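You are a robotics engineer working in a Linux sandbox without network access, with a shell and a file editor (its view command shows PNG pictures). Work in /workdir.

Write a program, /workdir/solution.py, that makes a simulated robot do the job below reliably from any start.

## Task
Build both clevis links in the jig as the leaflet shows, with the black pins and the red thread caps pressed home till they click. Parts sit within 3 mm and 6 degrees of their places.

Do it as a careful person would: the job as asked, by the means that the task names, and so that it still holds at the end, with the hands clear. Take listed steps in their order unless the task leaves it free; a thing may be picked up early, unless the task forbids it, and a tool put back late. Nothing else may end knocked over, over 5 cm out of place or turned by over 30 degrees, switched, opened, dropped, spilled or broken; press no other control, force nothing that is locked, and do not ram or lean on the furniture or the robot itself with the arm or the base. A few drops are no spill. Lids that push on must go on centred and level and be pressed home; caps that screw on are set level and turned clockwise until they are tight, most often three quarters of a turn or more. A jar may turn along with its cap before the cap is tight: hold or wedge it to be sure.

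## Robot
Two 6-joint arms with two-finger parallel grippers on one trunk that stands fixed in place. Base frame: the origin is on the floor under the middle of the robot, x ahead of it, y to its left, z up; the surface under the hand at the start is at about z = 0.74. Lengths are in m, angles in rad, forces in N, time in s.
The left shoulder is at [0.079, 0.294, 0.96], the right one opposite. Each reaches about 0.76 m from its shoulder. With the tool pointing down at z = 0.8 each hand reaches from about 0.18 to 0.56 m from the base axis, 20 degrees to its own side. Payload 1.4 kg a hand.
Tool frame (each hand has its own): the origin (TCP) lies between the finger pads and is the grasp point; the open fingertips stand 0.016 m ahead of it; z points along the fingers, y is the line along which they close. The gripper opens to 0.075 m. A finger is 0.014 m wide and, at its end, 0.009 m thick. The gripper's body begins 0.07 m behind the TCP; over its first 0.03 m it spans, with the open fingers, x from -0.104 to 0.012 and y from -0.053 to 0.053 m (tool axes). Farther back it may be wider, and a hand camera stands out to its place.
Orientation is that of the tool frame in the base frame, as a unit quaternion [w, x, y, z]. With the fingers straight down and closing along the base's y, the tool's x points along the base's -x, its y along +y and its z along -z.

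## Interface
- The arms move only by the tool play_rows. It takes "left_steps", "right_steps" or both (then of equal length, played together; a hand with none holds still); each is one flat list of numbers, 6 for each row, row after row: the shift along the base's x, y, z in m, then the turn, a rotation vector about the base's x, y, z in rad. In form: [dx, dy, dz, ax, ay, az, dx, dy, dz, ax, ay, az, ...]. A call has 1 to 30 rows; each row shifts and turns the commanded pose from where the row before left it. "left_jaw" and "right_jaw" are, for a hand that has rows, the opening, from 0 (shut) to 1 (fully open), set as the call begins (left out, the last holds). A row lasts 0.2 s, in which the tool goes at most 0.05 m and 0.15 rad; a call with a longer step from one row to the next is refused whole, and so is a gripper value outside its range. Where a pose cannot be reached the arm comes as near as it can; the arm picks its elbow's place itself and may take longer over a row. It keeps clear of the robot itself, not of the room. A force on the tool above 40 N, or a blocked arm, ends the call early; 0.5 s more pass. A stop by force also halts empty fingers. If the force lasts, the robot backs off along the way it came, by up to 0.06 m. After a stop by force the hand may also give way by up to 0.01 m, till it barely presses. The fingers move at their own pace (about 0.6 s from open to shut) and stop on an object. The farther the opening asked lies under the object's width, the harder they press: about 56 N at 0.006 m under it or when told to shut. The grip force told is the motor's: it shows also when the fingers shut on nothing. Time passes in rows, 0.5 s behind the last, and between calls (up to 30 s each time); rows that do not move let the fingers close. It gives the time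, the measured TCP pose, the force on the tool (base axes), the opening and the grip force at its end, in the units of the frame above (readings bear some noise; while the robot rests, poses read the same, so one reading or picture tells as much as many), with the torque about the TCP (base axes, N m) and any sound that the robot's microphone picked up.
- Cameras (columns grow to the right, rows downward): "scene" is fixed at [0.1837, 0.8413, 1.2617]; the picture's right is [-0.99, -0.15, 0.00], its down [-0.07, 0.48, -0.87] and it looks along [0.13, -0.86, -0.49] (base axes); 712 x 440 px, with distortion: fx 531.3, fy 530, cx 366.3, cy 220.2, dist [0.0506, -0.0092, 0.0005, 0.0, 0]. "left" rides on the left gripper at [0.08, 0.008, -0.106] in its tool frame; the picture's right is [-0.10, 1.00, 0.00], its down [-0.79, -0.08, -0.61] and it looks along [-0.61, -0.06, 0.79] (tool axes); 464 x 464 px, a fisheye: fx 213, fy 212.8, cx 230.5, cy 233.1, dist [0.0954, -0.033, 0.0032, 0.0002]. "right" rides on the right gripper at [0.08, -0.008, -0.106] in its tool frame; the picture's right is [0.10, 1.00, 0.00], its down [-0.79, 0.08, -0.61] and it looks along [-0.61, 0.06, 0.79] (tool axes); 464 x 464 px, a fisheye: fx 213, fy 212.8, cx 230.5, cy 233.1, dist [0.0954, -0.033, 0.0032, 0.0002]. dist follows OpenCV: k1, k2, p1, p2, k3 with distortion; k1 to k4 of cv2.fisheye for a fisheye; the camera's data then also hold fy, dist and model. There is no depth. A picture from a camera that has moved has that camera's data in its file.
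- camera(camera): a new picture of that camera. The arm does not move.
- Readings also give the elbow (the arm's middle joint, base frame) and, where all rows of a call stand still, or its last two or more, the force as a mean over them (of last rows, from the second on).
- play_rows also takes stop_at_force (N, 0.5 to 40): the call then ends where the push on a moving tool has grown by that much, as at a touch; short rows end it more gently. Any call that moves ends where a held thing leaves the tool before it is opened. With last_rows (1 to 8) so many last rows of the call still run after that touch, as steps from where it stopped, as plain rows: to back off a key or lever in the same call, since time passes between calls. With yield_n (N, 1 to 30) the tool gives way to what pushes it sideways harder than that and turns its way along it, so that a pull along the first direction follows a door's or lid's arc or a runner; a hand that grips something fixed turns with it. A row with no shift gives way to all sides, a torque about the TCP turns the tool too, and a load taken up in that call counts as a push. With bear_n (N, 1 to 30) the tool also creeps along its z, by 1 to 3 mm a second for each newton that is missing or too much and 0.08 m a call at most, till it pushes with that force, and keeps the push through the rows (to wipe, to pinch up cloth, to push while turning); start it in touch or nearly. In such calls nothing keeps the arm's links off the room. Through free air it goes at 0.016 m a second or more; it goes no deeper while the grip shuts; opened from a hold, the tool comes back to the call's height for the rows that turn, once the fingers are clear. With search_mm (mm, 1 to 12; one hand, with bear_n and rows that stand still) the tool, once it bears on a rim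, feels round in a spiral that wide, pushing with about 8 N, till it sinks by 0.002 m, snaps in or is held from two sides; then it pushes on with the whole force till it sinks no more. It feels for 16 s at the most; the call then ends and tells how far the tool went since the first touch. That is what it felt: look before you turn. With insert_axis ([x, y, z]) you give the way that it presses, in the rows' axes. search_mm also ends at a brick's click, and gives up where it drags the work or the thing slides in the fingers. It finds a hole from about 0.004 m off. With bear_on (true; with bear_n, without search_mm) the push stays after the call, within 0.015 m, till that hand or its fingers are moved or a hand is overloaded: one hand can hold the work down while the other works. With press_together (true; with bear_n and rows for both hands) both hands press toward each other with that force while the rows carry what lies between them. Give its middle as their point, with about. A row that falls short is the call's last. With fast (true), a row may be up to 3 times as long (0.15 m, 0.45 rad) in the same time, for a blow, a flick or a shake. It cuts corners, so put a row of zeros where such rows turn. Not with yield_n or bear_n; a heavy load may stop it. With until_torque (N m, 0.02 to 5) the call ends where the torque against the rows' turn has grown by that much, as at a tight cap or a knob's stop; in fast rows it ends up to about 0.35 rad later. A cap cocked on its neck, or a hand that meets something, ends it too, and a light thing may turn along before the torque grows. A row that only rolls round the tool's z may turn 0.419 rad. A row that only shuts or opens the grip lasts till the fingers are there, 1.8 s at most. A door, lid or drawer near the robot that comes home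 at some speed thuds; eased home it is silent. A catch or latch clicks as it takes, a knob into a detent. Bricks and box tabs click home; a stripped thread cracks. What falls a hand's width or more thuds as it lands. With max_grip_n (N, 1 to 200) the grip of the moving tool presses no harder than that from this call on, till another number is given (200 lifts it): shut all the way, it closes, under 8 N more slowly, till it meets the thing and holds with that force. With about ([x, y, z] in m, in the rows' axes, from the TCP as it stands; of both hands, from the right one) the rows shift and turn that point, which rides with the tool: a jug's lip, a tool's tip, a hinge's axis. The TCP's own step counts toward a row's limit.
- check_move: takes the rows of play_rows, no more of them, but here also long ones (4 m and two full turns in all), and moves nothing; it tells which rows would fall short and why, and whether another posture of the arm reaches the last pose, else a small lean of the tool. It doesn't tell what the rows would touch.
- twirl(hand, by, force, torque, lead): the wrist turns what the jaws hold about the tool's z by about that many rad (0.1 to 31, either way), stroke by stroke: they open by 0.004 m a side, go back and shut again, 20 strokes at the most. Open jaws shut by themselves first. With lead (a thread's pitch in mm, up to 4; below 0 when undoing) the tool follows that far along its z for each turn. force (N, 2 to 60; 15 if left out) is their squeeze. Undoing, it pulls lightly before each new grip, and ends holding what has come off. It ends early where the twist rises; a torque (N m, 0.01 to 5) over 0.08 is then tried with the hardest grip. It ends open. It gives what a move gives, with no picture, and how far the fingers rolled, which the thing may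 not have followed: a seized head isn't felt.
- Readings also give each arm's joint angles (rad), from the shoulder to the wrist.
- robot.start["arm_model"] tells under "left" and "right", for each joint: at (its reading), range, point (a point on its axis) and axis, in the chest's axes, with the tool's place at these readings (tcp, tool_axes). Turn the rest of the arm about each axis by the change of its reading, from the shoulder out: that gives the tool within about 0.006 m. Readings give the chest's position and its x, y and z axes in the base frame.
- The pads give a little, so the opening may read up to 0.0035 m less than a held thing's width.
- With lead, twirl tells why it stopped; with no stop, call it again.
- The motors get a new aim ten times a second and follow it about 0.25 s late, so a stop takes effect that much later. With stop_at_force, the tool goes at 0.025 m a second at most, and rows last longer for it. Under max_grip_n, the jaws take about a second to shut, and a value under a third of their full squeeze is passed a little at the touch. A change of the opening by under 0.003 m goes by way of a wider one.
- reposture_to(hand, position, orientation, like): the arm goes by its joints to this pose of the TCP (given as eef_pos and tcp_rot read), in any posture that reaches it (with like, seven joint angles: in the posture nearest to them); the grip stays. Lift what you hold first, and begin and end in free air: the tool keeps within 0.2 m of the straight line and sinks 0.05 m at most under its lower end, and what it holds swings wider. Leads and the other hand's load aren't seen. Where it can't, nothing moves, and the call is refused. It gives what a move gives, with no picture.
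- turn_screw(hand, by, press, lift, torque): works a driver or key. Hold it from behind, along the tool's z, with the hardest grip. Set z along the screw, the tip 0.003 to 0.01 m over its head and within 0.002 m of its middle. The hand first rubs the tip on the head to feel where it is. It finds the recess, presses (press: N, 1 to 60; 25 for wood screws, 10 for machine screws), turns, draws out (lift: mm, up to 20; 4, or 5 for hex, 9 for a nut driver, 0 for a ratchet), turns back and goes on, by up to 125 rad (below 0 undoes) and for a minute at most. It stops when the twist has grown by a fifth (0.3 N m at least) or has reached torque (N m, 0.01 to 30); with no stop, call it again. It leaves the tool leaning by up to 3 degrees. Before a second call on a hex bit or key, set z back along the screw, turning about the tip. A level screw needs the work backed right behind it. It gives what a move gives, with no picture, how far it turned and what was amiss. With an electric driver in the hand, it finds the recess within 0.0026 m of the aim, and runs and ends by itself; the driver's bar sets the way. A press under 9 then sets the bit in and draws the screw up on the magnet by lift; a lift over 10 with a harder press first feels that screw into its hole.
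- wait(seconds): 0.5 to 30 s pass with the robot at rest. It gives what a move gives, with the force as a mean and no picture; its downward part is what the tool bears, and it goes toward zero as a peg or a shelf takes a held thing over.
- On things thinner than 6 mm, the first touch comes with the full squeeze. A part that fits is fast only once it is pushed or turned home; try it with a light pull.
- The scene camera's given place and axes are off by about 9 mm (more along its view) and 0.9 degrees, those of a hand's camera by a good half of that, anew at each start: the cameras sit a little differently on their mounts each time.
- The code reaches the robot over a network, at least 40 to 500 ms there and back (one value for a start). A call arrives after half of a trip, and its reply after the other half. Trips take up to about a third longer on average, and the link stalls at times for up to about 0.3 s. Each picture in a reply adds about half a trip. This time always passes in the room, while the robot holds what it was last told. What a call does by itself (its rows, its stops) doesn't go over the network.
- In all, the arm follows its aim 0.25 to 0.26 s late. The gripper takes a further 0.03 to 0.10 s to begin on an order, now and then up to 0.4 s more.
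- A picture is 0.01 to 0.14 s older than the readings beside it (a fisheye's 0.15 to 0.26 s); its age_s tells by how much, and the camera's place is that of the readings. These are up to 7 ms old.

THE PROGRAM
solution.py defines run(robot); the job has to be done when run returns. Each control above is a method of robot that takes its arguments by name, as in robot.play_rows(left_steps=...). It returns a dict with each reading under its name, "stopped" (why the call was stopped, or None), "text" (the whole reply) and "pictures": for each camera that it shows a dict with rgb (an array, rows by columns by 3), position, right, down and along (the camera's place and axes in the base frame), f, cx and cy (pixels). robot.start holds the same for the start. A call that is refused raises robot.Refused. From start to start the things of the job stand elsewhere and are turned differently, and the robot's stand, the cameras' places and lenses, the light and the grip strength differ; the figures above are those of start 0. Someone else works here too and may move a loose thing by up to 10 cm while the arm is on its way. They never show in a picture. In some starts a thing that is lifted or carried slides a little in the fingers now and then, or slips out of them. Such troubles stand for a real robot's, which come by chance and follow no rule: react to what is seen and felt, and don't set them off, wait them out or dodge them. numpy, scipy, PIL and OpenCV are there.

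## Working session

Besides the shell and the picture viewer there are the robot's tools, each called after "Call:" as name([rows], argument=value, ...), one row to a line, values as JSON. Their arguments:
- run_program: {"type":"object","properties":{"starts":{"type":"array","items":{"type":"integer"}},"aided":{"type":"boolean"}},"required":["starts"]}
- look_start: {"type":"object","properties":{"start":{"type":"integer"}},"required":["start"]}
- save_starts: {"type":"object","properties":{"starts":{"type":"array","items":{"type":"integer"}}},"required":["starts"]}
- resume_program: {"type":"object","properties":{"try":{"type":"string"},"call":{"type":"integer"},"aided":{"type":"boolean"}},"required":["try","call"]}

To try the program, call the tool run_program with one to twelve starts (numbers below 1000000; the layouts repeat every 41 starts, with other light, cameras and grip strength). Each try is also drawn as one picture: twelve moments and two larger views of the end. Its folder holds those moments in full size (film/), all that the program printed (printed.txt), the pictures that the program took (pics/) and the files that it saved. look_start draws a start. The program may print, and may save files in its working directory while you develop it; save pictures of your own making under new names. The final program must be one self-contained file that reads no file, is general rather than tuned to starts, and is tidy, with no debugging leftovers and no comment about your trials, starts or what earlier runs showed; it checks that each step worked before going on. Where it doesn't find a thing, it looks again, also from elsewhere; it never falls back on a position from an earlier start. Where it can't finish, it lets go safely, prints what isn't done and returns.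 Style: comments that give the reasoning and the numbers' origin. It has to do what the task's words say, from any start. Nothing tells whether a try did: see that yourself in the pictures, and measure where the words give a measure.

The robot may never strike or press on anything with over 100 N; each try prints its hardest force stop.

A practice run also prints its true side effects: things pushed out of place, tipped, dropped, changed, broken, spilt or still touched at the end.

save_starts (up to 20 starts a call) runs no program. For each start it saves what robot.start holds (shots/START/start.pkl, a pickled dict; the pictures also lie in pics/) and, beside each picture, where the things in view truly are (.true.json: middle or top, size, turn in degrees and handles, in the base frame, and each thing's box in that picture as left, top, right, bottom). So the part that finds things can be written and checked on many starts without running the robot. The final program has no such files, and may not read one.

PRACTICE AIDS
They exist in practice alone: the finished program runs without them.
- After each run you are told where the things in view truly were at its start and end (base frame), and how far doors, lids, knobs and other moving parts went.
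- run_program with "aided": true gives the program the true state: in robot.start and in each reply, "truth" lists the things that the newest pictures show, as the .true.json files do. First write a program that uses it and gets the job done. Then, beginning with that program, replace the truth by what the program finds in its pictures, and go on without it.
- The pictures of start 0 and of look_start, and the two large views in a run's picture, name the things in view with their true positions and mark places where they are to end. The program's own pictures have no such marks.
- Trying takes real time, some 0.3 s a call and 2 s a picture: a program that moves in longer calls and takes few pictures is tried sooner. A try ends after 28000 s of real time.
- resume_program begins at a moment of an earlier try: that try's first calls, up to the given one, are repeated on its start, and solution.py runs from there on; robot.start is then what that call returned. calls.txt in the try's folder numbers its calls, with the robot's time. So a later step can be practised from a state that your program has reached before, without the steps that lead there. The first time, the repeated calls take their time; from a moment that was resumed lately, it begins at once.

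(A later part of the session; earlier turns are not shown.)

```bash
cd /workdir; cat src/60_plan.py src/45_arm.py
```

```text
# ---------------------------------------------------------------- choosing grips

def skin(shape):
    """Points all over a shape, about 2 mm apart or closer."""
    points = []
    for corners in shape.corners:
        for a, b, c in corners[ConvexHull(corners).simplices]:
            a, b, c = sorted((a, b, c), key=lambda p: np.linalg.norm(p - (a + b + c) / 3))
            n = int(np.linalg.norm(c - a) / 0.002) + 2
            for u in np.linspace(0, 1, n):
                points.extend(np.linspace(a + u * (c - a), b + u * (c - b), int(np.linalg.norm(b - a) * (1 - u) / 0.002) + 2))
    points = np.array(points)
    return points[np.unique(np.rint(points / 0.001), axis=0, return_index=True)[1]]


class Grips:
    """Tool poses G in a part's frame, with the part's width between the pads and how little they are liked."""

    def __init__(self, entries):
        self.G, self.width, self.cost = (np.array(column) for column in zip(*entries))


def grip(point, yaw, roll, tilt, pad, width, cost):
    """The part's point lies at pad = (x, z) in the tool frame; sizes in mm, angles in degrees."""
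    R = rot(2, yaw * DEG) @ rot(0, roll * DEG) @ tool_axes(0, tilt * DEG)
    return pose((point - R @ (pad[0], 0, pad[1])) * MM, R), width * MM, cost


def near_tip(tilt, depth):
    """A spot on the pad that lies about `depth` above its lowest corner when it is tilted so."""
    angle = tilt * DEG
    corner = np.array([6 if tilt > 0 else -5, 16]) if abs(tilt) > 30 else np.array([0.5 + tilt / 30 * 5.5, 16])
    lowest = max(x * np.sin(angle) + 16 * np.cos(angle) for x in (6, -5))
    up = -np.array([np.sin(angle), np.cos(angle)])
    return corner + up * (depth - lowest - corner @ up)


def list_grips(kind):
    tilts = (-45, -35, -25, -15, 0, 10, 20, 30, 38, 45, 50)
    if kind in NESTS:
        eye = NESTS[kind][1]
        for tilt, roll in product(tilts, (0, -7, 7, -13, 13)):
            # Leaning sideways, the pads hold a flat bar by its edges only.
            for x in (0, -eye / 2, eye / 2):
                yield grip((x, 0, 0), 0, roll, tilt, near_tip(tilt, 3.4 - abs(roll) / 6), 17.5, 0.3 * (x != 0) + abs(roll) / 8)
            for yaw, end, shift in product((-35, -25, 25, 35), (1, -1), (0, 3)):
                yield grip((end * eye, 0, 0), yaw, roll, tilt, near_tip(tilt, 3.4 - abs(roll) / 5) + (shift, 0), 25.2,
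                           1.5 + abs(roll) / 8 + shift / 10)
    elif kind == "fork":
        for tilt, yaw in product(tilts, (0, 180)):
            yield grip((21, 0, 2), yaw, 0, tilt, near_tip(tilt, 7), 24.5, 0)
            yield grip((3, 0, 2), yaw, 0, tilt, near_tip(tilt, 7), 24.5, 1.5)
            yield grip((22.65, 0, 0), yaw + 90, 0, tilt, near_tip(tilt, 7), 69.8, 1)
            yield grip((21, 0, 0), yaw, 90, tilt, near_tip(tilt, 5), 23.8, 0)
            for roll, x in product(range(-80, 91, 10), (45, 49, 54)):
                yield grip((x, 0, 0), yaw, roll, tilt, near_tip(tilt, 5), 11.5, 0.8 + (x - 45) / 40)
    else:
        for tilt in (0, 10, 20, 30, 38, 44, 50, 55, 60, 68, 78, 90, 105, 120, 135, 150, 165, 180):
            for tilt in {tilt, -tilt if 0 < tilt < 180 else tilt}:
                if kind == "bush":
                    # The nearer the fingertips it is held, the deeper it can be led into the bar.
                    yield grip((0, 0, 4.8), 0, 0, tilt, near_tip(tilt, 4.2) if abs(tilt) <= 20 else (0, 11.8), 20, 0)
                    yield grip((0, 0, -3), 0, 0, tilt, near_tip(np.clip(wrap((tilt + 180) * DEG) / DEG, -45, 45), 3), 14.8, 1)
                elif kind == "pin":
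                    yield grip((0, 0, 16.5 if abs(tilt) <= 60 else 14.5), 0, 0, tilt, (0, 11.5), 17.4, 0)
                    for z in (-3, -13):
                        yield grip((0, 0, z), 0, 0, tilt, (0, 12.5), 9.8, 2)
                else:
                    for z, pad in product((0, 4, 7), (11.8, 13, 14.3, 15.6)):
                        yield grip((0, 0, z), 0, 0, tilt, (0, pad), 16.5, abs(z - 3) / 30 + (pad - 11.8) / 3)
        if kind == "cap":
            for roll, tilt in product((90, -90), (0, 20, 40)):
                yield grip((0, 0, 0), 0, roll, tilt, near_tip(tilt, 4.5), 21.7, 0.5)


def usable_grips(kind):
    """Those grips in which the pads meet the part only where they are meant to."""
    points, kept = skin(SHAPES[kind]), []
    for G, width, cost in list_grips(kind):
        x, y, z = act(inv(G), points).T / MM
        between = (z < 16.5) & (x < 6.8) & (x > -5.8 - (16 - z) * 1.07)
        leaning = abs(G[2, 1]) * 9 if kind in NESTS else 0
        if between.any() and np.abs(y[between]).max() < width / MM / 2 + 0.4 + leaning / 2:
            kept.append((G, width, cost))
    return Grips(kept)


GRIPS = {kind: usable_grips(kind) for kind in SHAPES}
# The turns that leave a part looking the same.
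TURNS = {kind: pose(R=rot(0 if kind == "fork" else 2, np.arange(0, 360, 10 if kind in ("bush", "pin", "cap") else 180) * DEG))
         for kind in SHAPES}
HOVER = pose((0, 0, -0.035))        # from here the camera sees a part whole, ahead of the fingertips


def spare(kind, T):
    """How much wider than a part at T the jaws open; a pin that stands must not even be brushed."""
    return 0.016 if kind == "pin" and is_upright(kind, T) else 0.008


def pose_costs(calibration, room, hand, T, opening):
    """What speaks against each of these tool poses: infinite where it cannot be had."""
    q, slack = calibration.joints(hand, T)
    slack = np.minimum(slack, 2.75 - q[:, 2])       # folded more, the hand meets its own arm
    cost = np.where(slack > 0.03, 3 * np.maximum(0.3 - slack, 0), np.inf)
    ok = np.isfinite(cost)
    T, q, opening = T[ok], q[ok], (opening + np.zeros(len(T)))[ok]
    tips, body = fingers(T, opening), act(T, BODY)
    to_robot = gap_to_robot(hand, T, q, opening) / MM
    tight, near, wide, by_pins = (room.gap(*pair) / MM for pair in (
        (room.tight, tips), (room.near, tips), (room.wide, body), (room.by_pins, tips)))
    to_walls = np.minimum(room.gap(room.walls, body), room.gap(room.walls, tips)) / MM
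    cost[ok] += np.where((to_robot > 3) & (tight > 0.3) & (wide > 2), 0, np.inf) + (
        np.clip(1.5 - to_robot / 8, 0, 1.5) + np.clip(-near / 4, 0, 0.8) + 0.5 * np.clip(1 - wide / 12, 0, 1)
        + np.clip(-by_pins / 8, 0, 1.2) + np.clip(-to_walls / 3, 0, 30))
    return cost


def grip_costs(calibration, room, hand, kind, way, grips, picking):
    """For each grip: the least cost of holding a part along these poses, to be picked up or let go at the
    last one, and the turn of the part that gives it."""
    held = TURNS[kind] @ grips.G[:, None]
    T = way[-1] @ held
    lean, roll = np.arccos(np.clip(-T[..., 2, 2], -1, 1)) / DEG, np.arcsin(np.abs(T[..., 2, 1]).clip(0, 1)) / DEG
    base = np.where(lean < 63, 0.02 * np.maximum(lean - 8, 0) + 0.02 * roll, np.inf)
    worst, shut = np.zeros(base.shape), grips.width[:, None] + np.zeros_like(base)
    wide = shut + spare(kind, way[-1])
    poses = [(T, wide), (T, shut + 0.003), (raised(T, 0.02), shut if picking else wide)]
    for P, opening in poses + ([(T @ HOVER, wide)] if picking else [(W @ held, shut) for W in way[:-1]]):
        ok = np.isfinite(base + worst)
        if ok.any():
            worst[ok] = np.maximum(worst[ok], pose_costs(calibration, room, hand, P[ok], opening[ok]))
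    return (base + worst).min(1), (base + worst).argmin(1)


def levelled(kind, T):
    """A round part's frame, spun so that its y is level: the listed grips then include level ones."""
    if kind not in ("bush", "pin", "cap"):
        return T
    y = unit(np.cross(UP, T[:3, 2])) if not is_upright(kind, T) else unit(np.cross(T[:3, 2], (1, 0, 0)))
    return pose(T[:3, 3], np.c_[np.cross(y, T[:3, 2]), y, T[:3, 2]])


# Heights over the plate (mm) of the seated parts' origins, and where a cap's middle lies on its fork.
BAR_HEIGHT, FORK_HEIGHT = SADDLE + 4.5, 11.9
BUSH_HEIGHT, PIN_HEIGHT, CAP_ALONG = SADDLE + 9 - 4.1, 2 * FORK_HEIGHT - 8.2, 48.5
# From the first look down to where it is let go: shifts (mm) of a part from its seat, in its own frame.
APPROACH = {"blue": [(0, 0, 16), (0, 0, 1)], "green": [(0, 0, 16), (0, 0, 1)], "bush": [(-22, 0, 17), (0, 0, 6)],
            "fork": [(43, 0, 9), (43, 0, 0)], "pin": [(16, 0, 37), (0, 0, 2)], "cap": [(-3, 0, 27), (0, 0, 0)]}


def seat_pose(kind, nest, end):
    """Where a part belongs, in the jig's frame; end is +1 or -1 for the two ends of a nest."""
    x, hole, _ = NESTS[nest]
    outward = rot(2, (end or 1) * np.pi / 2)
    if kind == "cap":
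        return pose(np.multiply((x, end * (hole + CAP_ALONG), FORK_HEIGHT), MM), outward @ rot(1, np.pi / 2))
    height = {"bush": BUSH_HEIGHT, "fork": FORK_HEIGHT, "pin": PIN_HEIGHT}.get(kind, BAR_HEIGHT)
    return pose(np.multiply((x, end * hole, height), MM), outward)


class Place:
    """Somewhere to bring a part: its poses on the way in. seat is (kind, nest, end), or None for a put-down."""

    def __init__(self, way, seat=None, cost=0.0):
        self.way, self.seat, self.cost = way, seat, cost


def seat_place(world, seat):
    T = world.calibration.jig() @ seat_pose(*seat)
    return Place([T @ pose(np.multiply(shift, MM)) for shift in APPROACH[seat[0]]], seat)


def stopovers(world, room, kind):
    """Free spots where a part could be put down, in each way it can rest, to be gripped afresh."""
    on_table = cv2.resize(np.uint8(world.table > 0.15), None, fx=5, fy=5, interpolation=cv2.INTER_NEAREST)
    corner = np.rint((np.array([axis[0] for axis in TABLE_AXES]) - MAP_CORNER) / MM)
    on_table = cv2.warpAffine(on_table, np.array([[1, 0, corner[1]], [0, 1, corner[0]]]), MAP_SIZE[::-1])
    free = on_table & (room.tight < TABLE + MM) & (room.walls == 0)
    elbow_room = cv2.distanceTransform(np.uint8(free), cv2.DIST_L2, 3) * MM
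    spots, places = grid(np.arange(0.24, 0.6, 0.01), np.arange(-0.36, 0.37, 0.01), TABLE).reshape(-1, 3), []
    for rest, dislike in PUT_DOWN[kind]:
        for yaw in [0] if is_upright(kind, rest) else np.arange(0, 180 if kind in NESTS else 360, 30) * DEG:
            core = Part(kind, pose(R=rot(2, yaw)) @ rest).core()
            space = elbow_room[tuple(np.moveaxis(cells(spots[:, None] + core), -1, 0))].min(1)
            for wish in ((0.42, 0), (0.38, 0.22), (0.38, -0.22), (0.5, 0.05)):
                merit = np.minimum(space, 0.045) * 5 - np.linalg.norm(spots[:, :2] - wish, axis=1) - 9 * (space < 0.028)
                T = pose(spots[merit.argmax()], rot(2, yaw)) @ rest
                if merit.max() > -1 and not any(np.abs(T - place.way[-1]).max() < 0.03 for place in places):
                    places.append(Place([raised(T, 0.015), T], cost=dislike))
    if kind == "cap" and world.rack is not None:
        for cradle, turn in product(CRADLES, (0, np.pi)):
            T = world.rack @ cradle @ pose(R=rot(0, turn))
            if room.tight[tuple(cells(T[:3, 3]))] < T[2, 3]:
                places.append(Place([raised(T, 0.015), levelled(kind, T)], cost=2.5))
    return places


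# How a part may be put down, and the cost of that: round things may roll off, a standing pin may topple.
PUT_DOWN = {"blue": [(resting(4.5), 2)], "green": [(resting(4.5), 2)], "fork": [(resting(11.9), 2)],
            "bush": [(resting(5.5), 2), (resting(9.6, 85), 5)], "pin": [(resting(21.5), 4), (resting(7.6, 82), 4)],
            "cap": [(resting(11), 4), (resting(11, 180), 4), (resting(8.2, 90), 5)]}


CHANCE = np.random.default_rng(0)


class Planner:
    """Finds the hand and grip that bring a part to its seat, if need be by way of one or two put-downs."""

    def __init__(self, world, kind):
        self.world, self.kind, self.grips, self.room = world, kind, GRIPS[kind], world.room()

    def costs(self, way, picking, room=None):
        """Costs and turns, each by hand and grip."""
        both = [grip_costs(self.world.calibration, room or self.room, hand, self.kind, way, self.grips, picking)
                for hand in HANDS]
        return np.array([cost for cost, _ in both]), np.array([turn for _, turn in both])

    def onward(self, places, goal_costs, room):
        """For each stopover, the cost of getting from there to the goal."""
        take = np.array([self.costs(place.way[-1:], True, room)[0] for place in places]) + self.grips.cost
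        put = np.array([self.costs(place.way, False, room)[0] for place in places])
        direct = (take + goal_costs).min((1, 2)) + [place.cost for place in places]
        twice = (take + (put + direct[:, None, None]).min(0)).min((1, 2)) + [place.cost for place in places]
        return np.minimum(direct, twice), put

    def choose(self, parts, seats, active, aside=False):
        """The next move, or None if there is none. With aside, it only takes a part to a free spot."""
        if not parts:
            return None
        for part in parts:
            part.T = levelled(self.kind, part.T)
        goals = [seat_place(self.world, seat) for seat in seats]
        rooms = [self.world.room(part) for part in parts]
        takes = [self.costs([part.T], True, room) for part, room in zip(parts, rooms)]
        extra = self.grips.cost + np.array([[0.3 * (hand != active)] for hand in HANDS])
        # After failures chance has a say, so that the same grip is not tried over and over.
        takes = [(cost + extra + min(part.failures, 3) * CHANCE.random(cost.shape), turn)
                 for part, (cost, turn) in zip(parts, takes)]
        # From a hand that leans far, a bush and a pin are better gripped afresh: the one has only its thin flange
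        # to be held by, and the other is seen from so low that its place over the hole hardly shows.
        tilt = np.arctan2(-self.grips.G[:, 2, 0], -self.grips.G[:, 2, 2]) / DEG
        steep = {"bush": np.abs(tilt), "pin": np.maximum(tilt, -tilt - 25)}.get(self.kind, 0)
        puts = [self.costs(goal.way, False)[0] + np.clip((steep - 25) / 2, 0, 7) for goal in goals]
        table = np.array([[(take + put).min() for put in puts] for take, _ in takes])
        worth = np.minimum(table, 9) + [[min(take.min(), 30) / 10 + 2 * part.failures] for part, (take, _) in zip(parts, takes)]
        for i, k in sorted(zip(*linear_sum_assignment(worth)), key=lambda pair: worth[pair]):
            (take, turn), total, place = takes[i], takes[i][0] + (np.inf if aside else puts[k]), goals[k]
            if total.min() > 4.5 and np.isfinite(take.min()):
                places = stopovers(self.world, self.room if aside else rooms[i], self.kind)
                for stop, rest, put in zip(places, *self.onward(places, puts[k], rooms[i])):
                    rest = min(rest, 20) if aside else rest
                    if (take + put + rest).min() < total.min():
                        total, place = take + put + rest, stop
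            h, j = np.unravel_index(total.argmin(), total.shape)
            if np.isfinite(total[h, j]):
                G = TURNS[self.kind][turn[h, j]] @ self.grips.G[j]
                last = grip_costs(self.world.calibration, rooms[i], HANDS[h], self.kind, place.way,
                                  Grips([(G, self.grips.width[j], 0)]), False)[1][0]
                return Move(parts[i], HANDS[h], G, self.grips.width[j], place, last, goals[k], total[h, j])


class Move:
    """G is the tool's pose in the part's frame; place is where it goes now, goal its seat."""

    def __init__(self, part, hand, G, width, place, turn, goal, cost):
        self.part, self.hand, self.G, self.width = part, hand, G, width
        self.place, self.turn, self.goal, self.cost = place, turn, goal, cost


# ---------------------------------------------------------------- moving an arm

FULL_OPENING = 0.075
# A joint only moves once its command leads it by about so much (rad): friction over stiffness.
DEAD_BAND = np.array([4, 7, 8, 8, 5, 4]) * 1e-3
STIFFNESS = np.array([80, 80, 80, 10, 10, 10.0])        # N m per rad, from the forces read under a known lead
# Shaking the joints, ever less, leaves them in the middle of that band and halves the miss to 0.6 mm.
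# The wrist is shaken against the shoulder and the elbow, so that the fingertips hardly move.
SHAKE = np.outer(np.r_[np.linspace(2.2, 0.7, 8) * np.tile((1, -1), 4), 0], DEAD_BAND * (1, 1, 1, -1, 1, 1))
NO_LOAD = np.zeros((0, 3))


class Trouble(Exception):
    """A step did not go as it should."""


class Arm:
    """One arm. Poses given to it and told by it are true ones, as far as the calibration knows."""

    def __init__(self, robot, hand, calibration, sounds):
        self.robot, self.hand, self.calibration, self.sounds = robot, hand, calibration, sounds
        self.note(robot.start)
        self.aim = self.read                # the commanded pose, kept in step with the robot's
        self.droop = np.zeros(6)            # how far the joints come to rest from their command
        self.table_colour = self.seen = None

    def note(self, reply):
        w, x, y, z = reply[self.hand + "_tcp_rot"]
        self.read = pose(reply[self.hand + "_eef_pos"], Rotation.from_quat([x, y, z, w]).as_matrix())
        self.q = inverse(self.hand, self.read)[0]
        self.width = reply[self.hand + "_gripper_width"]

    def listen(self, reply):
        self.sounds += re.findall("snap|click|pop", str(reply.get("heard", "")))

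    def pose(self):
        return self.calibration.tool(self.hand, self.q)

    def joints(self, T):
        return self.calibration.joints(self.hand, T)[0]

    def reaches(self, T):
        return self.calibration.joints(self.hand, T)[1] > 0.02

    def play(self, commands, jaw=None):
        """Send one row for each commanded pose, or more where a step is too long for one."""
        rows, aim, how = [], self.aim, {}
        for T in commands:
            step = step_between(aim, T)
            count = int(max(np.linalg.norm(step[:3]) / 0.049, np.linalg.norm(step[3:]) / 0.148)) + 1
            for left in range(count, 0, -1):
                # The robot keeps four decimals of a row, so the aim is tracked with just those.
                rows.append((step_between(aim, T) / left).round(4))
                aim = stepped(aim, rows[-1])
        if jaw is not None:
            how[self.hand + "_jaw"] = float(np.clip(jaw / FULL_OPENING, 0, 1))
        for i in range(0, len(rows), 30):
            try:
                reply = self.robot.play_rows(**{self.hand + "_steps": np.ravel(rows[i:i + 30]).tolist()}, **how)
            except self.robot.Refused as refusal:
                raise Trouble(f"a move was refused: {refusal}") from refusal
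            self.note(reply)
            self.listen(reply)
            if reply["stopped"]:
                self.aim = self.read
                raise Trouble(f"the {self.hand} arm was stopped: {reply['stopped']}")
            if "out of reach" in reply["text"]:
                # The robot went on from as near as it got. A few millimetres are made up by the moves that follow.
                self.aim = self.command(self.q)
                if i + 30 < len(rows) or np.linalg.norm(self.aim[:3, 3] - aim[:3, 3]) > 0.015:
                    raise Trouble(f"the {self.hand} arm fell short of a pose")
                return
        self.aim = aim

    def command(self, q):
        return forward(self.hand, np.clip(q + self.droop, JOINT_LOW + 0.005, JOINT_HIGH - 0.005))

    def follow(self, path, jaw=None, learn=0.25, shake=False):
        """Go through these joint readings, leading each joint by its friction. The share `learn` of what
        is missed at the end counts as droop from then on; it has to be 0 if something is touched."""
        path = np.vstack([self.q, path])
        lead, commands = np.zeros(6), []
        for a, b in zip(path, path[1:]):
            lead = np.clip(0.6 * DEAD_BAND * (b - a) / 0.003 + lead, -0.6 * DEAD_BAND, 0.6 * DEAD_BAND)
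            commands.append(self.command(b + lead))
        commands += [self.command(path[-1] + by) for by in SHAKE if shake]
        # A picture is a quarter of a second old; the still row lets the arm come to rest before one.
        self.play(commands + commands[-1:], jaw)
        self.droop += learn * np.clip(path[-1] - self.q, -0.02, 0.02)

    def straight(self, A, B, step):
        """Joint readings along the straight line from pose A to pose B."""
        move = step_between(A, B)
        count = int(max(np.linalg.norm(move[:3]) / step, np.linalg.norm(move[3:]) / 0.14)) + 1
        return list(self.joints(np.array([stepped(A, move * (i + 1) / count) for i in range(count)])))

    def line(self, *poses, step=0.03, **how):
        poses = (self.pose(),) + poses
        self.follow([q for A, B in zip(poses, poses[1:]) for q in self.straight(A, B, step)], **how)

    def settle(self, T, tolerance):
        """Come to rest at T within these tolerances (mm); tells whether that worked. The fingertips may touch
        the table there, so the joints are shaken a little above it and the last bit is gone slowly."""
        for slack in (1, 1.4, 2, 3):
            self.line(raised(T, 5 * MM), step=0.008, learn=0.5 * (slack == 1), shake=True)
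            self.line(T, step=0.0025, learn=0.5)
            miss = step_between(self.pose(), T)[:3] / MM
            say("settle", miss)  #dbg
            if np.linalg.norm(miss / tolerance) < slack:
                return True
        return False

    def lead(self, q, force, point):
        """How far the commands have to lead the joints for a point on the tool to push with this force."""
        at = act(forward(self.hand, q + 1e-4 * np.eye(7, 6, -1)), [point])[:, 0]
        return (at[1:] - at[0]) @ force * 1e4 / STIFFNESS

    def press(self, T, force, point, rows=4):
        """Head for T and build up a push there. Leading each joint by its own share keeps the soft wrist
        from bending aside, as it would if the tool were only told to go deeper."""
        start, q = self.q, self.joints(T)
        self.follow(np.linspace(start, q + self.lead(q, force, point), rows + 1)[1:], learn=0)

    def relax(self):
        self.play([self.command(self.q)] * 2)

    def grip(self, opening):
        self.play([self.aim] * 2, opening)

    def aloft(self, T, height):
        """T raised to a height, and drawn toward the shoulder where it would be out of reach."""
        inward = unit((shoulder(self.hand) - T[:3, 3]) * (1, 1, 0))
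        options = pose(np.outer(np.arange(12) * 0.01, inward)) @ raised(T, max(0, height - T[2, 3]))
        return options[np.argmax(self.reaches(options))]

    def swing(self, A, B, pull):
        """Poses from A to B by way of the joints, so that the wrist never winds up. The tool stays
        as high as on the straight line, and is drawn toward the shoulder by pull halfway."""
        t = np.linspace(0, 1, 61)[:, None]
        poses = self.calibration.tool(self.hand, self.joints(A) * (1 - t) + self.joints(B) * t)
        poses[:, 2, 3] = np.maximum(poses[:, 2, 3], np.linspace(A[2, 3], B[2, 3], len(t)))
        poses[:, :2, 3] += pull * np.sin(np.pi * t) * unit(shoulder(self.hand)[:2] - poses[:, :2, 3])
        return poses

    def travel(self, T, room, jaw=None, load=NO_LOAD):
        """Go to T over everything on the table, as low as 12 mm to spare allow: a load that slips falls less far."""
        here, opening, best = self.pose(), max(self.width, jaw or 0), (-np.inf, None)
        for height in (0.80, 0.82, 0.84, 0.87, 0.90, 0.94, 0.98):
            for pull in (0, 0.05, -0.04, 0.1):
                poses = self.swing(self.aloft(here, height), self.aloft(T, height), pull)
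                q, slack = self.calibration.joints(self.hand, poses)
                gap = min(room.travel_gap(self.hand, poses, q, opening, load).min(), 12 * MM)
                if gap > best[0] + MM and (slack[1:] > -0.1).all():
                    best = gap, poses
            if best[0] > 11 * MM:
                break
        poses = best[1]
        if poses is None:
            raise Trouble(f"the {self.hand} arm finds no way")
        steps = np.array([step_between(P, Q) for P, Q in zip(poses, poses[1:])])
        rows = np.r_[0, np.maximum(np.linalg.norm(steps[:, :3], axis=1) / 0.043,
                                   np.linalg.norm(steps[:, 3:], axis=1) / 0.132).cumsum()]
        marks = np.linspace(0, rows[-1], int(rows[-1]) + 2)[1:]
        path = list(np.array([np.interp(marks, rows, joint) for joint in self.joints(poses).T]).T)
        # The arm cuts corners, so it is given a row to catch up at each.
        if poses[0, 2, 3] > here[2, 3] + MM:
            path = self.straight(here, poses[0], 0.03) + [self.joints(poses[0])] + path
        if poses[-1, 2, 3] > T[2, 3] + MM:
            path += path[-1:] + self.straight(poses[-1], T, 0.025)
        self.follow(path, jaw)

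    def look(self):
        reply = self.robot.camera(camera=self.hand)
        self.listen(reply)
        self.seen = view = View(reply["pictures"][self.hand])
        view.hand, view.q, view.width = self.hand, self.q, self.width
        if self.table_colour is not None:
            view.balance(self.table_colour)
        place_view(self.calibration, view)
        return view
```

```bash
cd /workdir; cat src/20_vision.py src/50_scene.py
```

```text
# ---------------------------------------------------------------- pictures

class View:
    """A picture with its lens and its place T (columns: right, down, along)."""

    def __init__(self, picture):
        self.rgb = np.asarray(picture["rgb"], np.float32)
        u, _, vt = np.linalg.svd(np.array([picture[k] for k in ("right", "down", "along")], float).T)
        self.T = pose(picture["position"], u @ vt)
        self.f = np.array([picture["f"], picture["fy"]], float)
        # The lens data count from the picture's corner, OpenCV from the first pixel's middle.
        self.c = np.array([picture["cx"], picture["cy"]], float) - 0.5
        self.k = np.array(picture["dist"], float)
        self.last_channel, self.screens = (None,), []

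    def balance(self, table_colour):
        """Scale the colours so that the table is a grey of 180, also where its red runs into the limit of 255."""
        rgb, clipped = self.rgb * (180 / table_colour).astype(np.float32), np.clip(self.rgb / 10 - 24.2, 0, 1)
        self.rgb = rgb + clipped * (1 - clipped[..., 2:]) * (rgb.max(-1, keepdims=True) - rgb)
        self.last_channel = (None,)

    def bent(self, angle):
        s, k = angle * angle, self.k
        return 1 + s * (k[0] + s * (k[1] + s * (k[2] + s * k[3])))

    def pixel(self, P):
        """Pixels of points given in the camera's own frame."""
        r = np.hypot(P[..., 0], P[..., 1]) + 1e-12
        angle = np.minimum(np.arctan2(r, P[..., 2]), 1.6)
        return P[..., :2] * (angle * self.bent(angle) / r)[..., None] * self.f + self.c

    def project(self, P):
        return self.pixel((np.asarray(P, float) - self.T[:3, 3]) @ self.T[:3, :3])

    def ray(self, uv):
        n = (np.asarray(uv, float) - self.c) / self.f
        r = angle = np.hypot(n[..., 0], n[..., 1]) + 1e-12
        for _ in range(8):
            angle = r / self.bent(angle)
        own = np.concatenate([n * (np.sin(angle) / r)[..., None], np.cos(angle)[..., None]], -1)
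        return own @ self.T[:3, :3].T

    def on_level(self, uv, z):
        d = self.ray(uv)
        return self.T[:3, 3] + d * ((z - self.T[2, 3]) / np.minimum(d[..., 2], -1e-3))[..., None]

    def inside(self, uv, border=6):
        """The fisheye shows a disc of about 250 px radius, cut by the frame."""
        size = np.array(self.rgb.shape[1::-1])
        return ((np.linalg.norm(uv - self.c, axis=-1) < 250 - border)
                & (uv > border).all(-1) & (uv < size - 1 - border).all(-1))

    def channel(self, weights):
        """A weighted sum of the colours, and its smoothed slopes."""
        if weights != self.last_channel[0]:
            image = self.rgb @ np.array(weights, np.float32)
            soft = cv2.GaussianBlur(image, (0, 0), 0.9)
            self.last_channel = weights, image, np.dstack(np.gradient(soft)[::-1])
        return self.last_channel[1:]


def sample(image, uv, how=cv2.INTER_LINEAR):
    uv = np.asarray(uv, np.float32)
    return cv2.remap(image, uv[..., 0], uv[..., 1], how, borderMode=cv2.BORDER_REPLICATE)


GREY = (0.33, 0.34, 0.33)


# ---------------------------------------------------------------- solid models

def box(xs, ys, zs):
    return np.array([(x, y, z) for x in xs for y in ys for z in zs], float)


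def lathe(profile, axis=2, at=(0, 0, 0), n=24):
    """Corner points of a round body; profile lists (radius, place along the axis)."""
    a = (np.arange(n) + 0.5) * 2 * np.pi / n
    grow = 2 / (1 + np.cos(np.pi / n))      # the polygon's mean radius is then the round one
    rings = [np.c_[r * grow * np.cos(a), r * grow * np.sin(a), np.full(n, h)] for r, h in profile]
    return np.roll(np.concatenate(rings), axis - 2, axis=1) + at


class Shape:
    """Convex pieces (given in mm) and points on those of their edges that a camera can see.

    An edge's tone says how the shape's colour channel changes on crossing it into
    the piece: +1 rises, -1 falls, 0 either way."""

    def __init__(self, channel=GREY):
        self.channel = channel
        self.planes, self.corners, self.marks = [], [], np.zeros((0, 16))

    def piece(self, points, outline=None, top=None, gap=1.5):
        """outline: tone of the piece's silhouette; top: tone of its top face's rim."""
        points = np.asarray(points, float) * MM
        hull = ConvexHull(points)
        self.planes.append(np.unique(hull.equations.round(7), axis=0))
        self.corners.append(points[hull.vertices])
        for face, (corners, neighbours) in enumerate(zip(hull.simplices, hull.neighbors)):
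            for k, other in enumerate(neighbours):
                n1, n2 = hull.equations[face, :3], hull.equations[other, :3]
                rim = top is not None and max(n1[2], n2[2]) > 0.99 and n1 @ n2 < 0.85
                if other > face and n1 @ n2 < 0.9999 and (rim or outline is not None):
                    a, b = points[np.delete(corners, k)]
                    if np.cross(n1, n2) @ (b - a) < 0:
                        a, b = b, a
                    tones = top if outline is None else outline, top if rim else np.nan
                    self.line(a, b, n1, n2, tones, gap, len(self.planes) - 1)
        return self

    def line(self, a, b, n1, n2, tones, gap, owner):
        length = np.linalg.norm(b - a)
        count = max(1, round(length / (gap * MM)))
        rest = np.r_[(b - a) / length, n1, n2, tones, length / count, owner]
        rows = [np.r_[a + (i + 0.5) / count * (b - a), rest] for i in range(count)]
        self.marks = np.vstack([self.marks] + rows)

    def wire(self, points, facing, tone, gap=1.5):
        """An edge that is seen whenever the direction `facing` looks at the camera."""
        points = np.asarray(points, float) * MM
            self.line(a, b, facing, np.zeros(3), (tone, np.nan), gap, -1)
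        return self

    def ring(self, at, radius, tone, axis=2, side=1, n=20):
        points = lathe([(radius, 0)], axis, at, n)[::side]
        return self.wire(np.vstack([points, points[:1]]), np.eye(3)[axis] * side, tone)

    def joined(self):
        """Drop the edges that lie on another piece, where pieces merge into one face."""
        for i, planes in enumerate(self.planes):
            within = (self.marks[:, :3] @ planes[:, :3].T + planes[:, 3]).max(1) < 0.02 * MM
            self.marks = self.marks[~within | np.isin(self.marks[:, 15], (i, -1))]
        return self

    def hides(self, eye, P, grow=0.0, owner=None):
        """Which of the points P lie in or behind a piece, seen from eye."""
        hidden = np.zeros(len(P), bool)
        for i, planes in enumerate(self.planes):
            start = planes[:, :3] @ eye + planes[:, 3] - grow
            rate = (P - eye) @ planes[:, :3].T
            t = -start / np.where(np.abs(rate) < 1e-12, 1e-12, rate)
            hit = np.where(rate < 0, t, 0).max(1) < np.minimum(np.where(rate < 0, 1, t).min(1), 1)
            hidden |= hit if owner is None else hit & (owner != i)
        return hidden

    def edges(self, eye):
        """Points, directions (the piece on their left), tones and lengths of the edges seen from eye."""
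        m = self.marks
        front1, front2 = (((eye - m[:, :3]) * m[:, k:k + 3]).sum(1) > 0 for k in (6, 9))
        rim = front1 & front2 & ~np.isnan(m[:, 13])
        way = np.where(np.where(rim, m[:, 8] > m[:, 11], front1), 1, -1)
        tone = np.where(rim, m[:, 13], m[:, 12])
        seen = np.flatnonzero((front1 != front2) | rim)
        near = m[seen, :3] + unit(eye - m[seen, :3]) * 0.3 * MM
        seen = seen[~self.hides(eye, near, 0.0, m[seen, 15])]
        return m[seen, :3], m[seen, 3:6] * way[seen, None], tone[seen], m[seen, 14]


# ---------------------------------------------------------------- fitting a model to a picture

class Outline:
    """The visible edges of a shape at pose T in one picture, and how they move with the pose."""

    def __init__(self, view, shape, T, screens=()):
        own = inv(view.T) @ T
        P, D, tone, length = shape.edges(inv(own)[:3, 3])
        uv = view.pixel(act(own, P))
        along = (view.pixel(act(own, P + D * 1e-4)) - uv) * 1e4
        length = length * np.linalg.norm(along, axis=1)
        keep = view.inside(uv) & (length > 0.2)
        for screen, at, grow in screens:
            keep[keep] = ~screen.hides((inv(at) @ view.T)[:3, 3], act(inv(at) @ T, P[keep]), grow)
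        self.view, self.P, self.uv, self.tone = view, P[keep], uv[keep], tone[keep]
        self.length = np.minimum(length[keep], 4.0)
        self.normal = unit(along[keep])[:, ::-1] * (1, -1)
        self.image, self.slope = view.channel(shape.channel)
        moves = [np.tile(e, (len(self.P), 1)) for e in np.eye(3)] + [np.cross(e, self.P) for e in np.eye(3)]
        self.flow = np.stack([(view.pixel(act(own, self.P + 1e-5 * m)) - self.uv) * 1e5 for m in moves], -1)

    def support(self, shifts):
        """For each trial shift of the pose, the share of the outline that lies on a like edge."""
        pick = slice(None, None, max(1, len(self.P) // 160))
        flow, weight = self.flow[pick], self.length[pick]
        uv = self.uv[pick] + (shifts @ flow.reshape(-1, 6).T).reshape(len(shifts), -1, 2)
        slope = sample(self.slope, uv)
        size = np.hypot(slope[..., 0], slope[..., 1])
        cosine = (slope * self.normal[pick].astype(np.float32)).sum(-1) / (size + 1e-3)
        cosine = np.where(self.tone[pick] == 0, np.abs(cosine), np.maximum(cosine * self.tone[pick], 0))
        return (cosine ** 4 * size / (size + 4)) @ weight / weight.sum()

    def offsets(self, reach):
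        """How far along its normal each point has to go to the nearest strong edge, and that edge's slope."""
        d = np.arange(-reach - 1.5, reach + 1.6, 0.5)
        line = self.uv[:, None] + d[:, None] * self.normal[:, None]
        side = self.normal[:, None, ::-1] * (0.7, -0.7)
        p = sum(sample(self.image, line + s * side, cv2.INTER_CUBIC) for s in (-1, 0, 1)) / 3
        g = (p[:, 3:-1] - p[:, 1:-3]) / 2 + (p[:, 4:] - p[:, :-4]) / 4
        like = np.where(self.tone[:, None] == 0, np.abs(g), g * self.tone[:, None])
        a, mid, b = like[:, :-2], like[:, 1:-1], like[:, 2:]
        height = np.where((mid >= a) & (mid > b), np.maximum(mid, 0), 0)
        where = d[3:-3] + np.clip(0.25 * (a - b) / np.minimum(a + b - 2 * mid, -1e-6), -0.5, 0.5)
        best = (np.sqrt(height) * np.exp(-0.5 * (where / (0.6 * reach)) ** 2)).argmax(1)
        rows = np.arange(len(best))
        return where[rows, best], height[rows, best] * np.sign(g[rows, best + 1])


class Fit:
    """A pose with its covariance; match is the share of the visible outline that was found."""

    def __init__(self, T, cov, match=0.0, length=0.0, support=0.0):
        self.T, self.cov, self.match, self.length, self.support = T, cov, match, length, support


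def root(cov):
    values, vectors = np.linalg.eigh(cov)
    return vectors * np.sqrt(np.maximum(values, 0))


def search(view, shape, T, cov, screens=(), trials=1500):
    """The pose within the covariance whose outline lies best on the picture's edges."""
    outline = Outline(view, shape, T, screens)
    if len(outline.P) < 8:
        return T
    B, rng = root(cov), np.random.default_rng(0)
    x = np.vstack([np.zeros(6), rng.normal(size=(trials, 6)) * 1.3])
    # Later rounds scatter round the best trials, by about a pixel along each of the pose's ways.
    _, pixels, ways = np.linalg.svd((outline.flow @ B).reshape(-1, 6) / np.sqrt(len(outline.P)),
                                    full_matrices=False)
    for width in (1.5, 0.8, 0.4, None):
        score = outline.support(x @ B.T) - 0.004 * (x * x).sum(1)
        best = x[np.argsort(-score)[:12]]
        if width:
            noise = rng.normal(size=(12 * 25, 6)) * np.minimum(width / (pixels + 1e-9), 0.5 * width)
            x = np.vstack([best, np.repeat(best, 25, 0) + noise @ ways])
    return T @ twist(B @ best[0])


def fit(view, shape, T, cov, screens=(), trials=1500):
    """Refine the expected pose T (with covariance cov) of a shape by the edges in one picture.

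    screens lists (shape, pose, margin) of what may stand in the way, besides the robot itself."""
    screens, B = [*view.screens, *screens], root(cov)
    at = search(view, shape, T, cov, screens, trials)
    x = np.r_[np.linalg.lstsq(B, untwist(inv(T) @ at), rcond=1e-6)[0], 0, 0]
    for reach in (3.0, 2.0, 2.0):
        outline = Outline(view, shape, T @ twist(B @ x[:6]), screens)
        if outline.length.sum() < 15:
            return Fit(T, cov)
        offset, height = outline.offsets(reach)
        # Two more unknowns keep the shape's size from being taken for its distance: blur moves all edges
        # toward their dark or bright side by some 0.2 px, and the model's size is good to about 0.25 mm.
        flow = np.einsum("ni,nij->nj", outline.normal, outline.flow)
        growth = (flow[:, :3] * outline.P).sum(1) / np.linalg.norm(shape.marks[:, :3], axis=1).max()
        J = np.c_[flow @ B, 0.2 * np.sign(height), 0.25 * MM * growth]
        offset = offset + J[:, :6] @ x[:6]
        # Edge points are good to about 0.3 px, and their errors hang together over some 8 px.
        trust = outline.length / 8 / 0.3 ** 2 * height ** 2 / (height ** 2 + 25)
        for _ in range(4):
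            weight = trust / (1 + ((offset - J @ x) / (0.25 * reach)) ** 2)
            H = np.eye(8) + J.T @ (J * weight[:, None])
            x = np.linalg.solve(H, J.T @ (weight * offset))
    found = (np.abs(offset - J @ x) < 0.8) & (np.abs(height) > 2.5)
    return Fit(T @ twist(B @ x[:6]), B @ np.linalg.inv(H)[:6, :6] @ B.T,
               outline.length @ found / outline.length.sum(), outline.length.sum(),
               outline.support(np.zeros((1, 6)))[0])


def silhouette(view, shape, T):
    """A mask of the pixels that a shape covers."""
    mask = np.zeros(view.rgb.shape[:2], np.uint8)
    for corners in shape.corners:
        # The lens bends long edges, so points between the corners are drawn too.
        points = np.vstack([corners, ((corners[:, None] + corners) / 2).reshape(-1, 3)]) if len(corners) < 20 else corners
        hull = cv2.convexHull(np.round(view.project(act(T, points)) * 8).astype(np.int32))
        cv2.fillConvexPoly(mask, hull, 1, shift=3)
    return mask


# ---------------------------------------------------------------- the first look round

# Tool poses for the left hand (x, y, z, yaw, tilt) and its opening; the right hand mirrors them.
# Together they show the whole table within reach, and the jig with the wrist in many postures.
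SURVEY = [(0.29, 0.32, 0.92, 0, -15, 0.02), (0.46, 0.31, 0.92, 0, 15, 0.075), (0.36, 0.24, 0.90, -85, 0, 0.075),
          (0.36, 0.10, 0.87, -100, 0, 0.02), (0.46, 0.12, 0.92, -20, 20, 0.075), (0.34, 0.04, 0.87, 30, -5, 0.02),
          (0.31, 0.14, 0.90, -10, -15, 0.02)]
PARKING = (0.29, 0.33, 1.08, 5, 25)


def own_side(hand, x, y, z, yaw, tilt):
    side = -MIRROR[hand]
    return pose((x, side * y, z), tool_axes(side * yaw * DEG, tilt * DEG))


def find_seat(hand, views):
    """The camera's true place on the hand, from the fingers' outlines at several openings."""
    mount = camera_mount(hand)
    # The given place is off by some 5 mm, more along the view, and by half a degree.
    T, cov = inv(mount), spread((5, 5, 9), 0.6, mount[:3, :3], mount[:3, 3])
    for view in views:
        view.T, view.screens = np.eye(4), []
        found = fit(view, finger_outlines(view.width), T, cov, trials=3000)
        if found.match > 0.7:
            T, cov = found.T, found.cov + spread(0.1, 0.05)
    return inv(T), spread(0.3, 0.6, about=T[:3, 3])


def plain_sight(view, things=()):
    """A mask of the pixels that show neither the robot nor one of these things, given as (shape, pose)."""
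    hidden = silhouette(view, gripper(view.width), view.tool)
    hidden[np.flatnonzero(hidden[:, 231])[0] + 10:] = 1
    coarse = np.dstack(np.indices(hidden.shape)[::-1])[2::4, 2::4]
    behind = SLAB.hides(view.T[:3, 3], view.T[:3, 3] + view.ray(coarse.reshape(-1, 2)), 3 * MM)
    hidden |= cv2.resize(np.uint8(behind).reshape(coarse.shape[:2]), hidden.shape[::-1])
    hidden = cv2.dilate(hidden, np.ones((5, 5), np.uint8))
    for shape, T in things:
        hidden |= silhouette(view, shape, T)
    frame = view.inside(np.dstack(np.indices(hidden.shape)[::-1]), 10)
    return np.uint8(frame & (cv2.dilate(hidden, np.ones((5, 5), np.uint8)) == 0))


def top_view(views, images, masks, points):
    """The mean of the images at these points of the room, near cameras counting most; 0 where none sees."""
    total, weights = 0, 1e-3
    for view, image, mask in zip(views, images, masks):
        uv, ray = view.project(points), points - view.T[:3, 3]
        weight = sample(mask, uv, cv2.INTER_NEAREST) * (0.1 / (ray * ray).sum(-1)) ** 4
        total, weights = total + weight * sample(image, uv), weights + weight
    return (total / weights).astype(np.float32)


def rough_jig(views):
    """The jig's pose but for a half turn: where a dark oblong of its size lies on the bright table."""
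    cell = 0.004
    xs, ys = np.arange(0.14, 0.70, cell), np.arange(-0.42, 0.46, cell)
    points = grid(xs, ys, TABLE + PLATE[2] * MM)
    dark = top_view(views, [np.clip(4 - view.rgb.mean(-1) / 30, -1, 1) for view in views],
                    [plain_sight(view) for view in views], points)
    best = (-1, None)
    local = grid(np.arange(-42, 43) * cell, np.arange(-42, 43) * cell, 0)
    for yaw in np.arange(-90, 90, 3) * DEG:
        beyond = (np.abs(local @ rot(2, yaw))[..., :2] - PLATE[:2] * MM).max(-1)
        inner, outer = (-0.02 < beyond) & (beyond < 0), (0 < beyond) & (beyond < 0.016)
        score = cv2.filter2D(dark, -1, inner / inner.sum() - outer / outer.sum(), borderType=cv2.BORDER_CONSTANT)
        i = np.unravel_index(score.argmax(), score.shape)
        best = max(best, (score[i], pose(points[i], rot(2, yaw))), key=lambda entry: entry[0])
    return best[1]


def table_colour(views):
    """The colour of the bare table, which fills most of these pictures' upper halves."""
    pixels = np.vstack([view.rgb[40:200:4, 110:350:4].reshape(-1, 3) for view in views])
    grey = pixels.mean(1)
    return np.median(pixels[(grey > np.percentile(grey, 60)) & (grey <= np.percentile(grey, 90))], axis=0)


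def place_view(calibration, view):
    view.T = calibration.camera(view.hand, view.q)
    view.tool, view.jig = calibration.tool(view.hand, view.q), None
    view.screens = [(gripper(view.width + 2 * MM), view.tool, MM), (SLAB, np.eye(4), 3 * MM)]


def sight_jig(calibration, view, screens=(), learn=True):
    """Fit the jig in a picture; if it shows well, the calibration may learn from it.
    view.jig is then the jig's pose as this picture has it, else None."""
    T, J, scatter = calibration.expect(view.hand, view.q)
    place_view(calibration, view)
    cov = J @ calibration.cov @ J.T + 3 * scatter
    found = fit(view, JIG, calibration.jig(), cov, screens,
                trials=4000 if np.trace(cov[:3, :3]) > 1e-4 else 500)
    if found.match > 0.65 and found.length > (350 if np.trace(cov[:3, :3]) > 1e-4 else 150):
        seen = inv(view.T) @ found.T
        if learn:
            calibration.update(view.hand, view.q, seen, found.cov)
            place_view(calibration, view)
        view.jig = view.T @ seen
    return found


def calibrate(calibration, views):
    for hand in HANDS:
        calibration.set_seat(hand, *find_seat(hand, [view for view in views if view.hand == hand]))
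    for view in views:
        place_view(calibration, view)
    T = rough_jig(views)
    # The nearest pictures tell which way round the jig lies: its two nests differ in length.
    views = sorted(views, key=lambda view: np.linalg.norm(view.T[:3, 3] - T[:3, 3]))
    turns = [T, T @ pose(R=rot(2, np.pi))]
    votes = [sum(fit(view, JIG, turn, spread(8, 2), trials=4000).match for view in views[:3]) for turn in turns]
    T = turns[np.argmax(votes)]
    calibration.x[48:50], calibration.x[51] = T[:2, 3], heading(T[:3, 0])
    calibration.cov[[48, 49, 51], [48, 49, 51]] = np.array([0.008, 0.008, 0.04]) ** 2
    sightings = {hand: 0 for hand in HANDS}
    for view in views:
        sight_jig(calibration, view)
        sightings[view.hand] += view.jig is not None
    for view in views:
        place_view(calibration, view)
    return min(sightings.values()) >= 3
```

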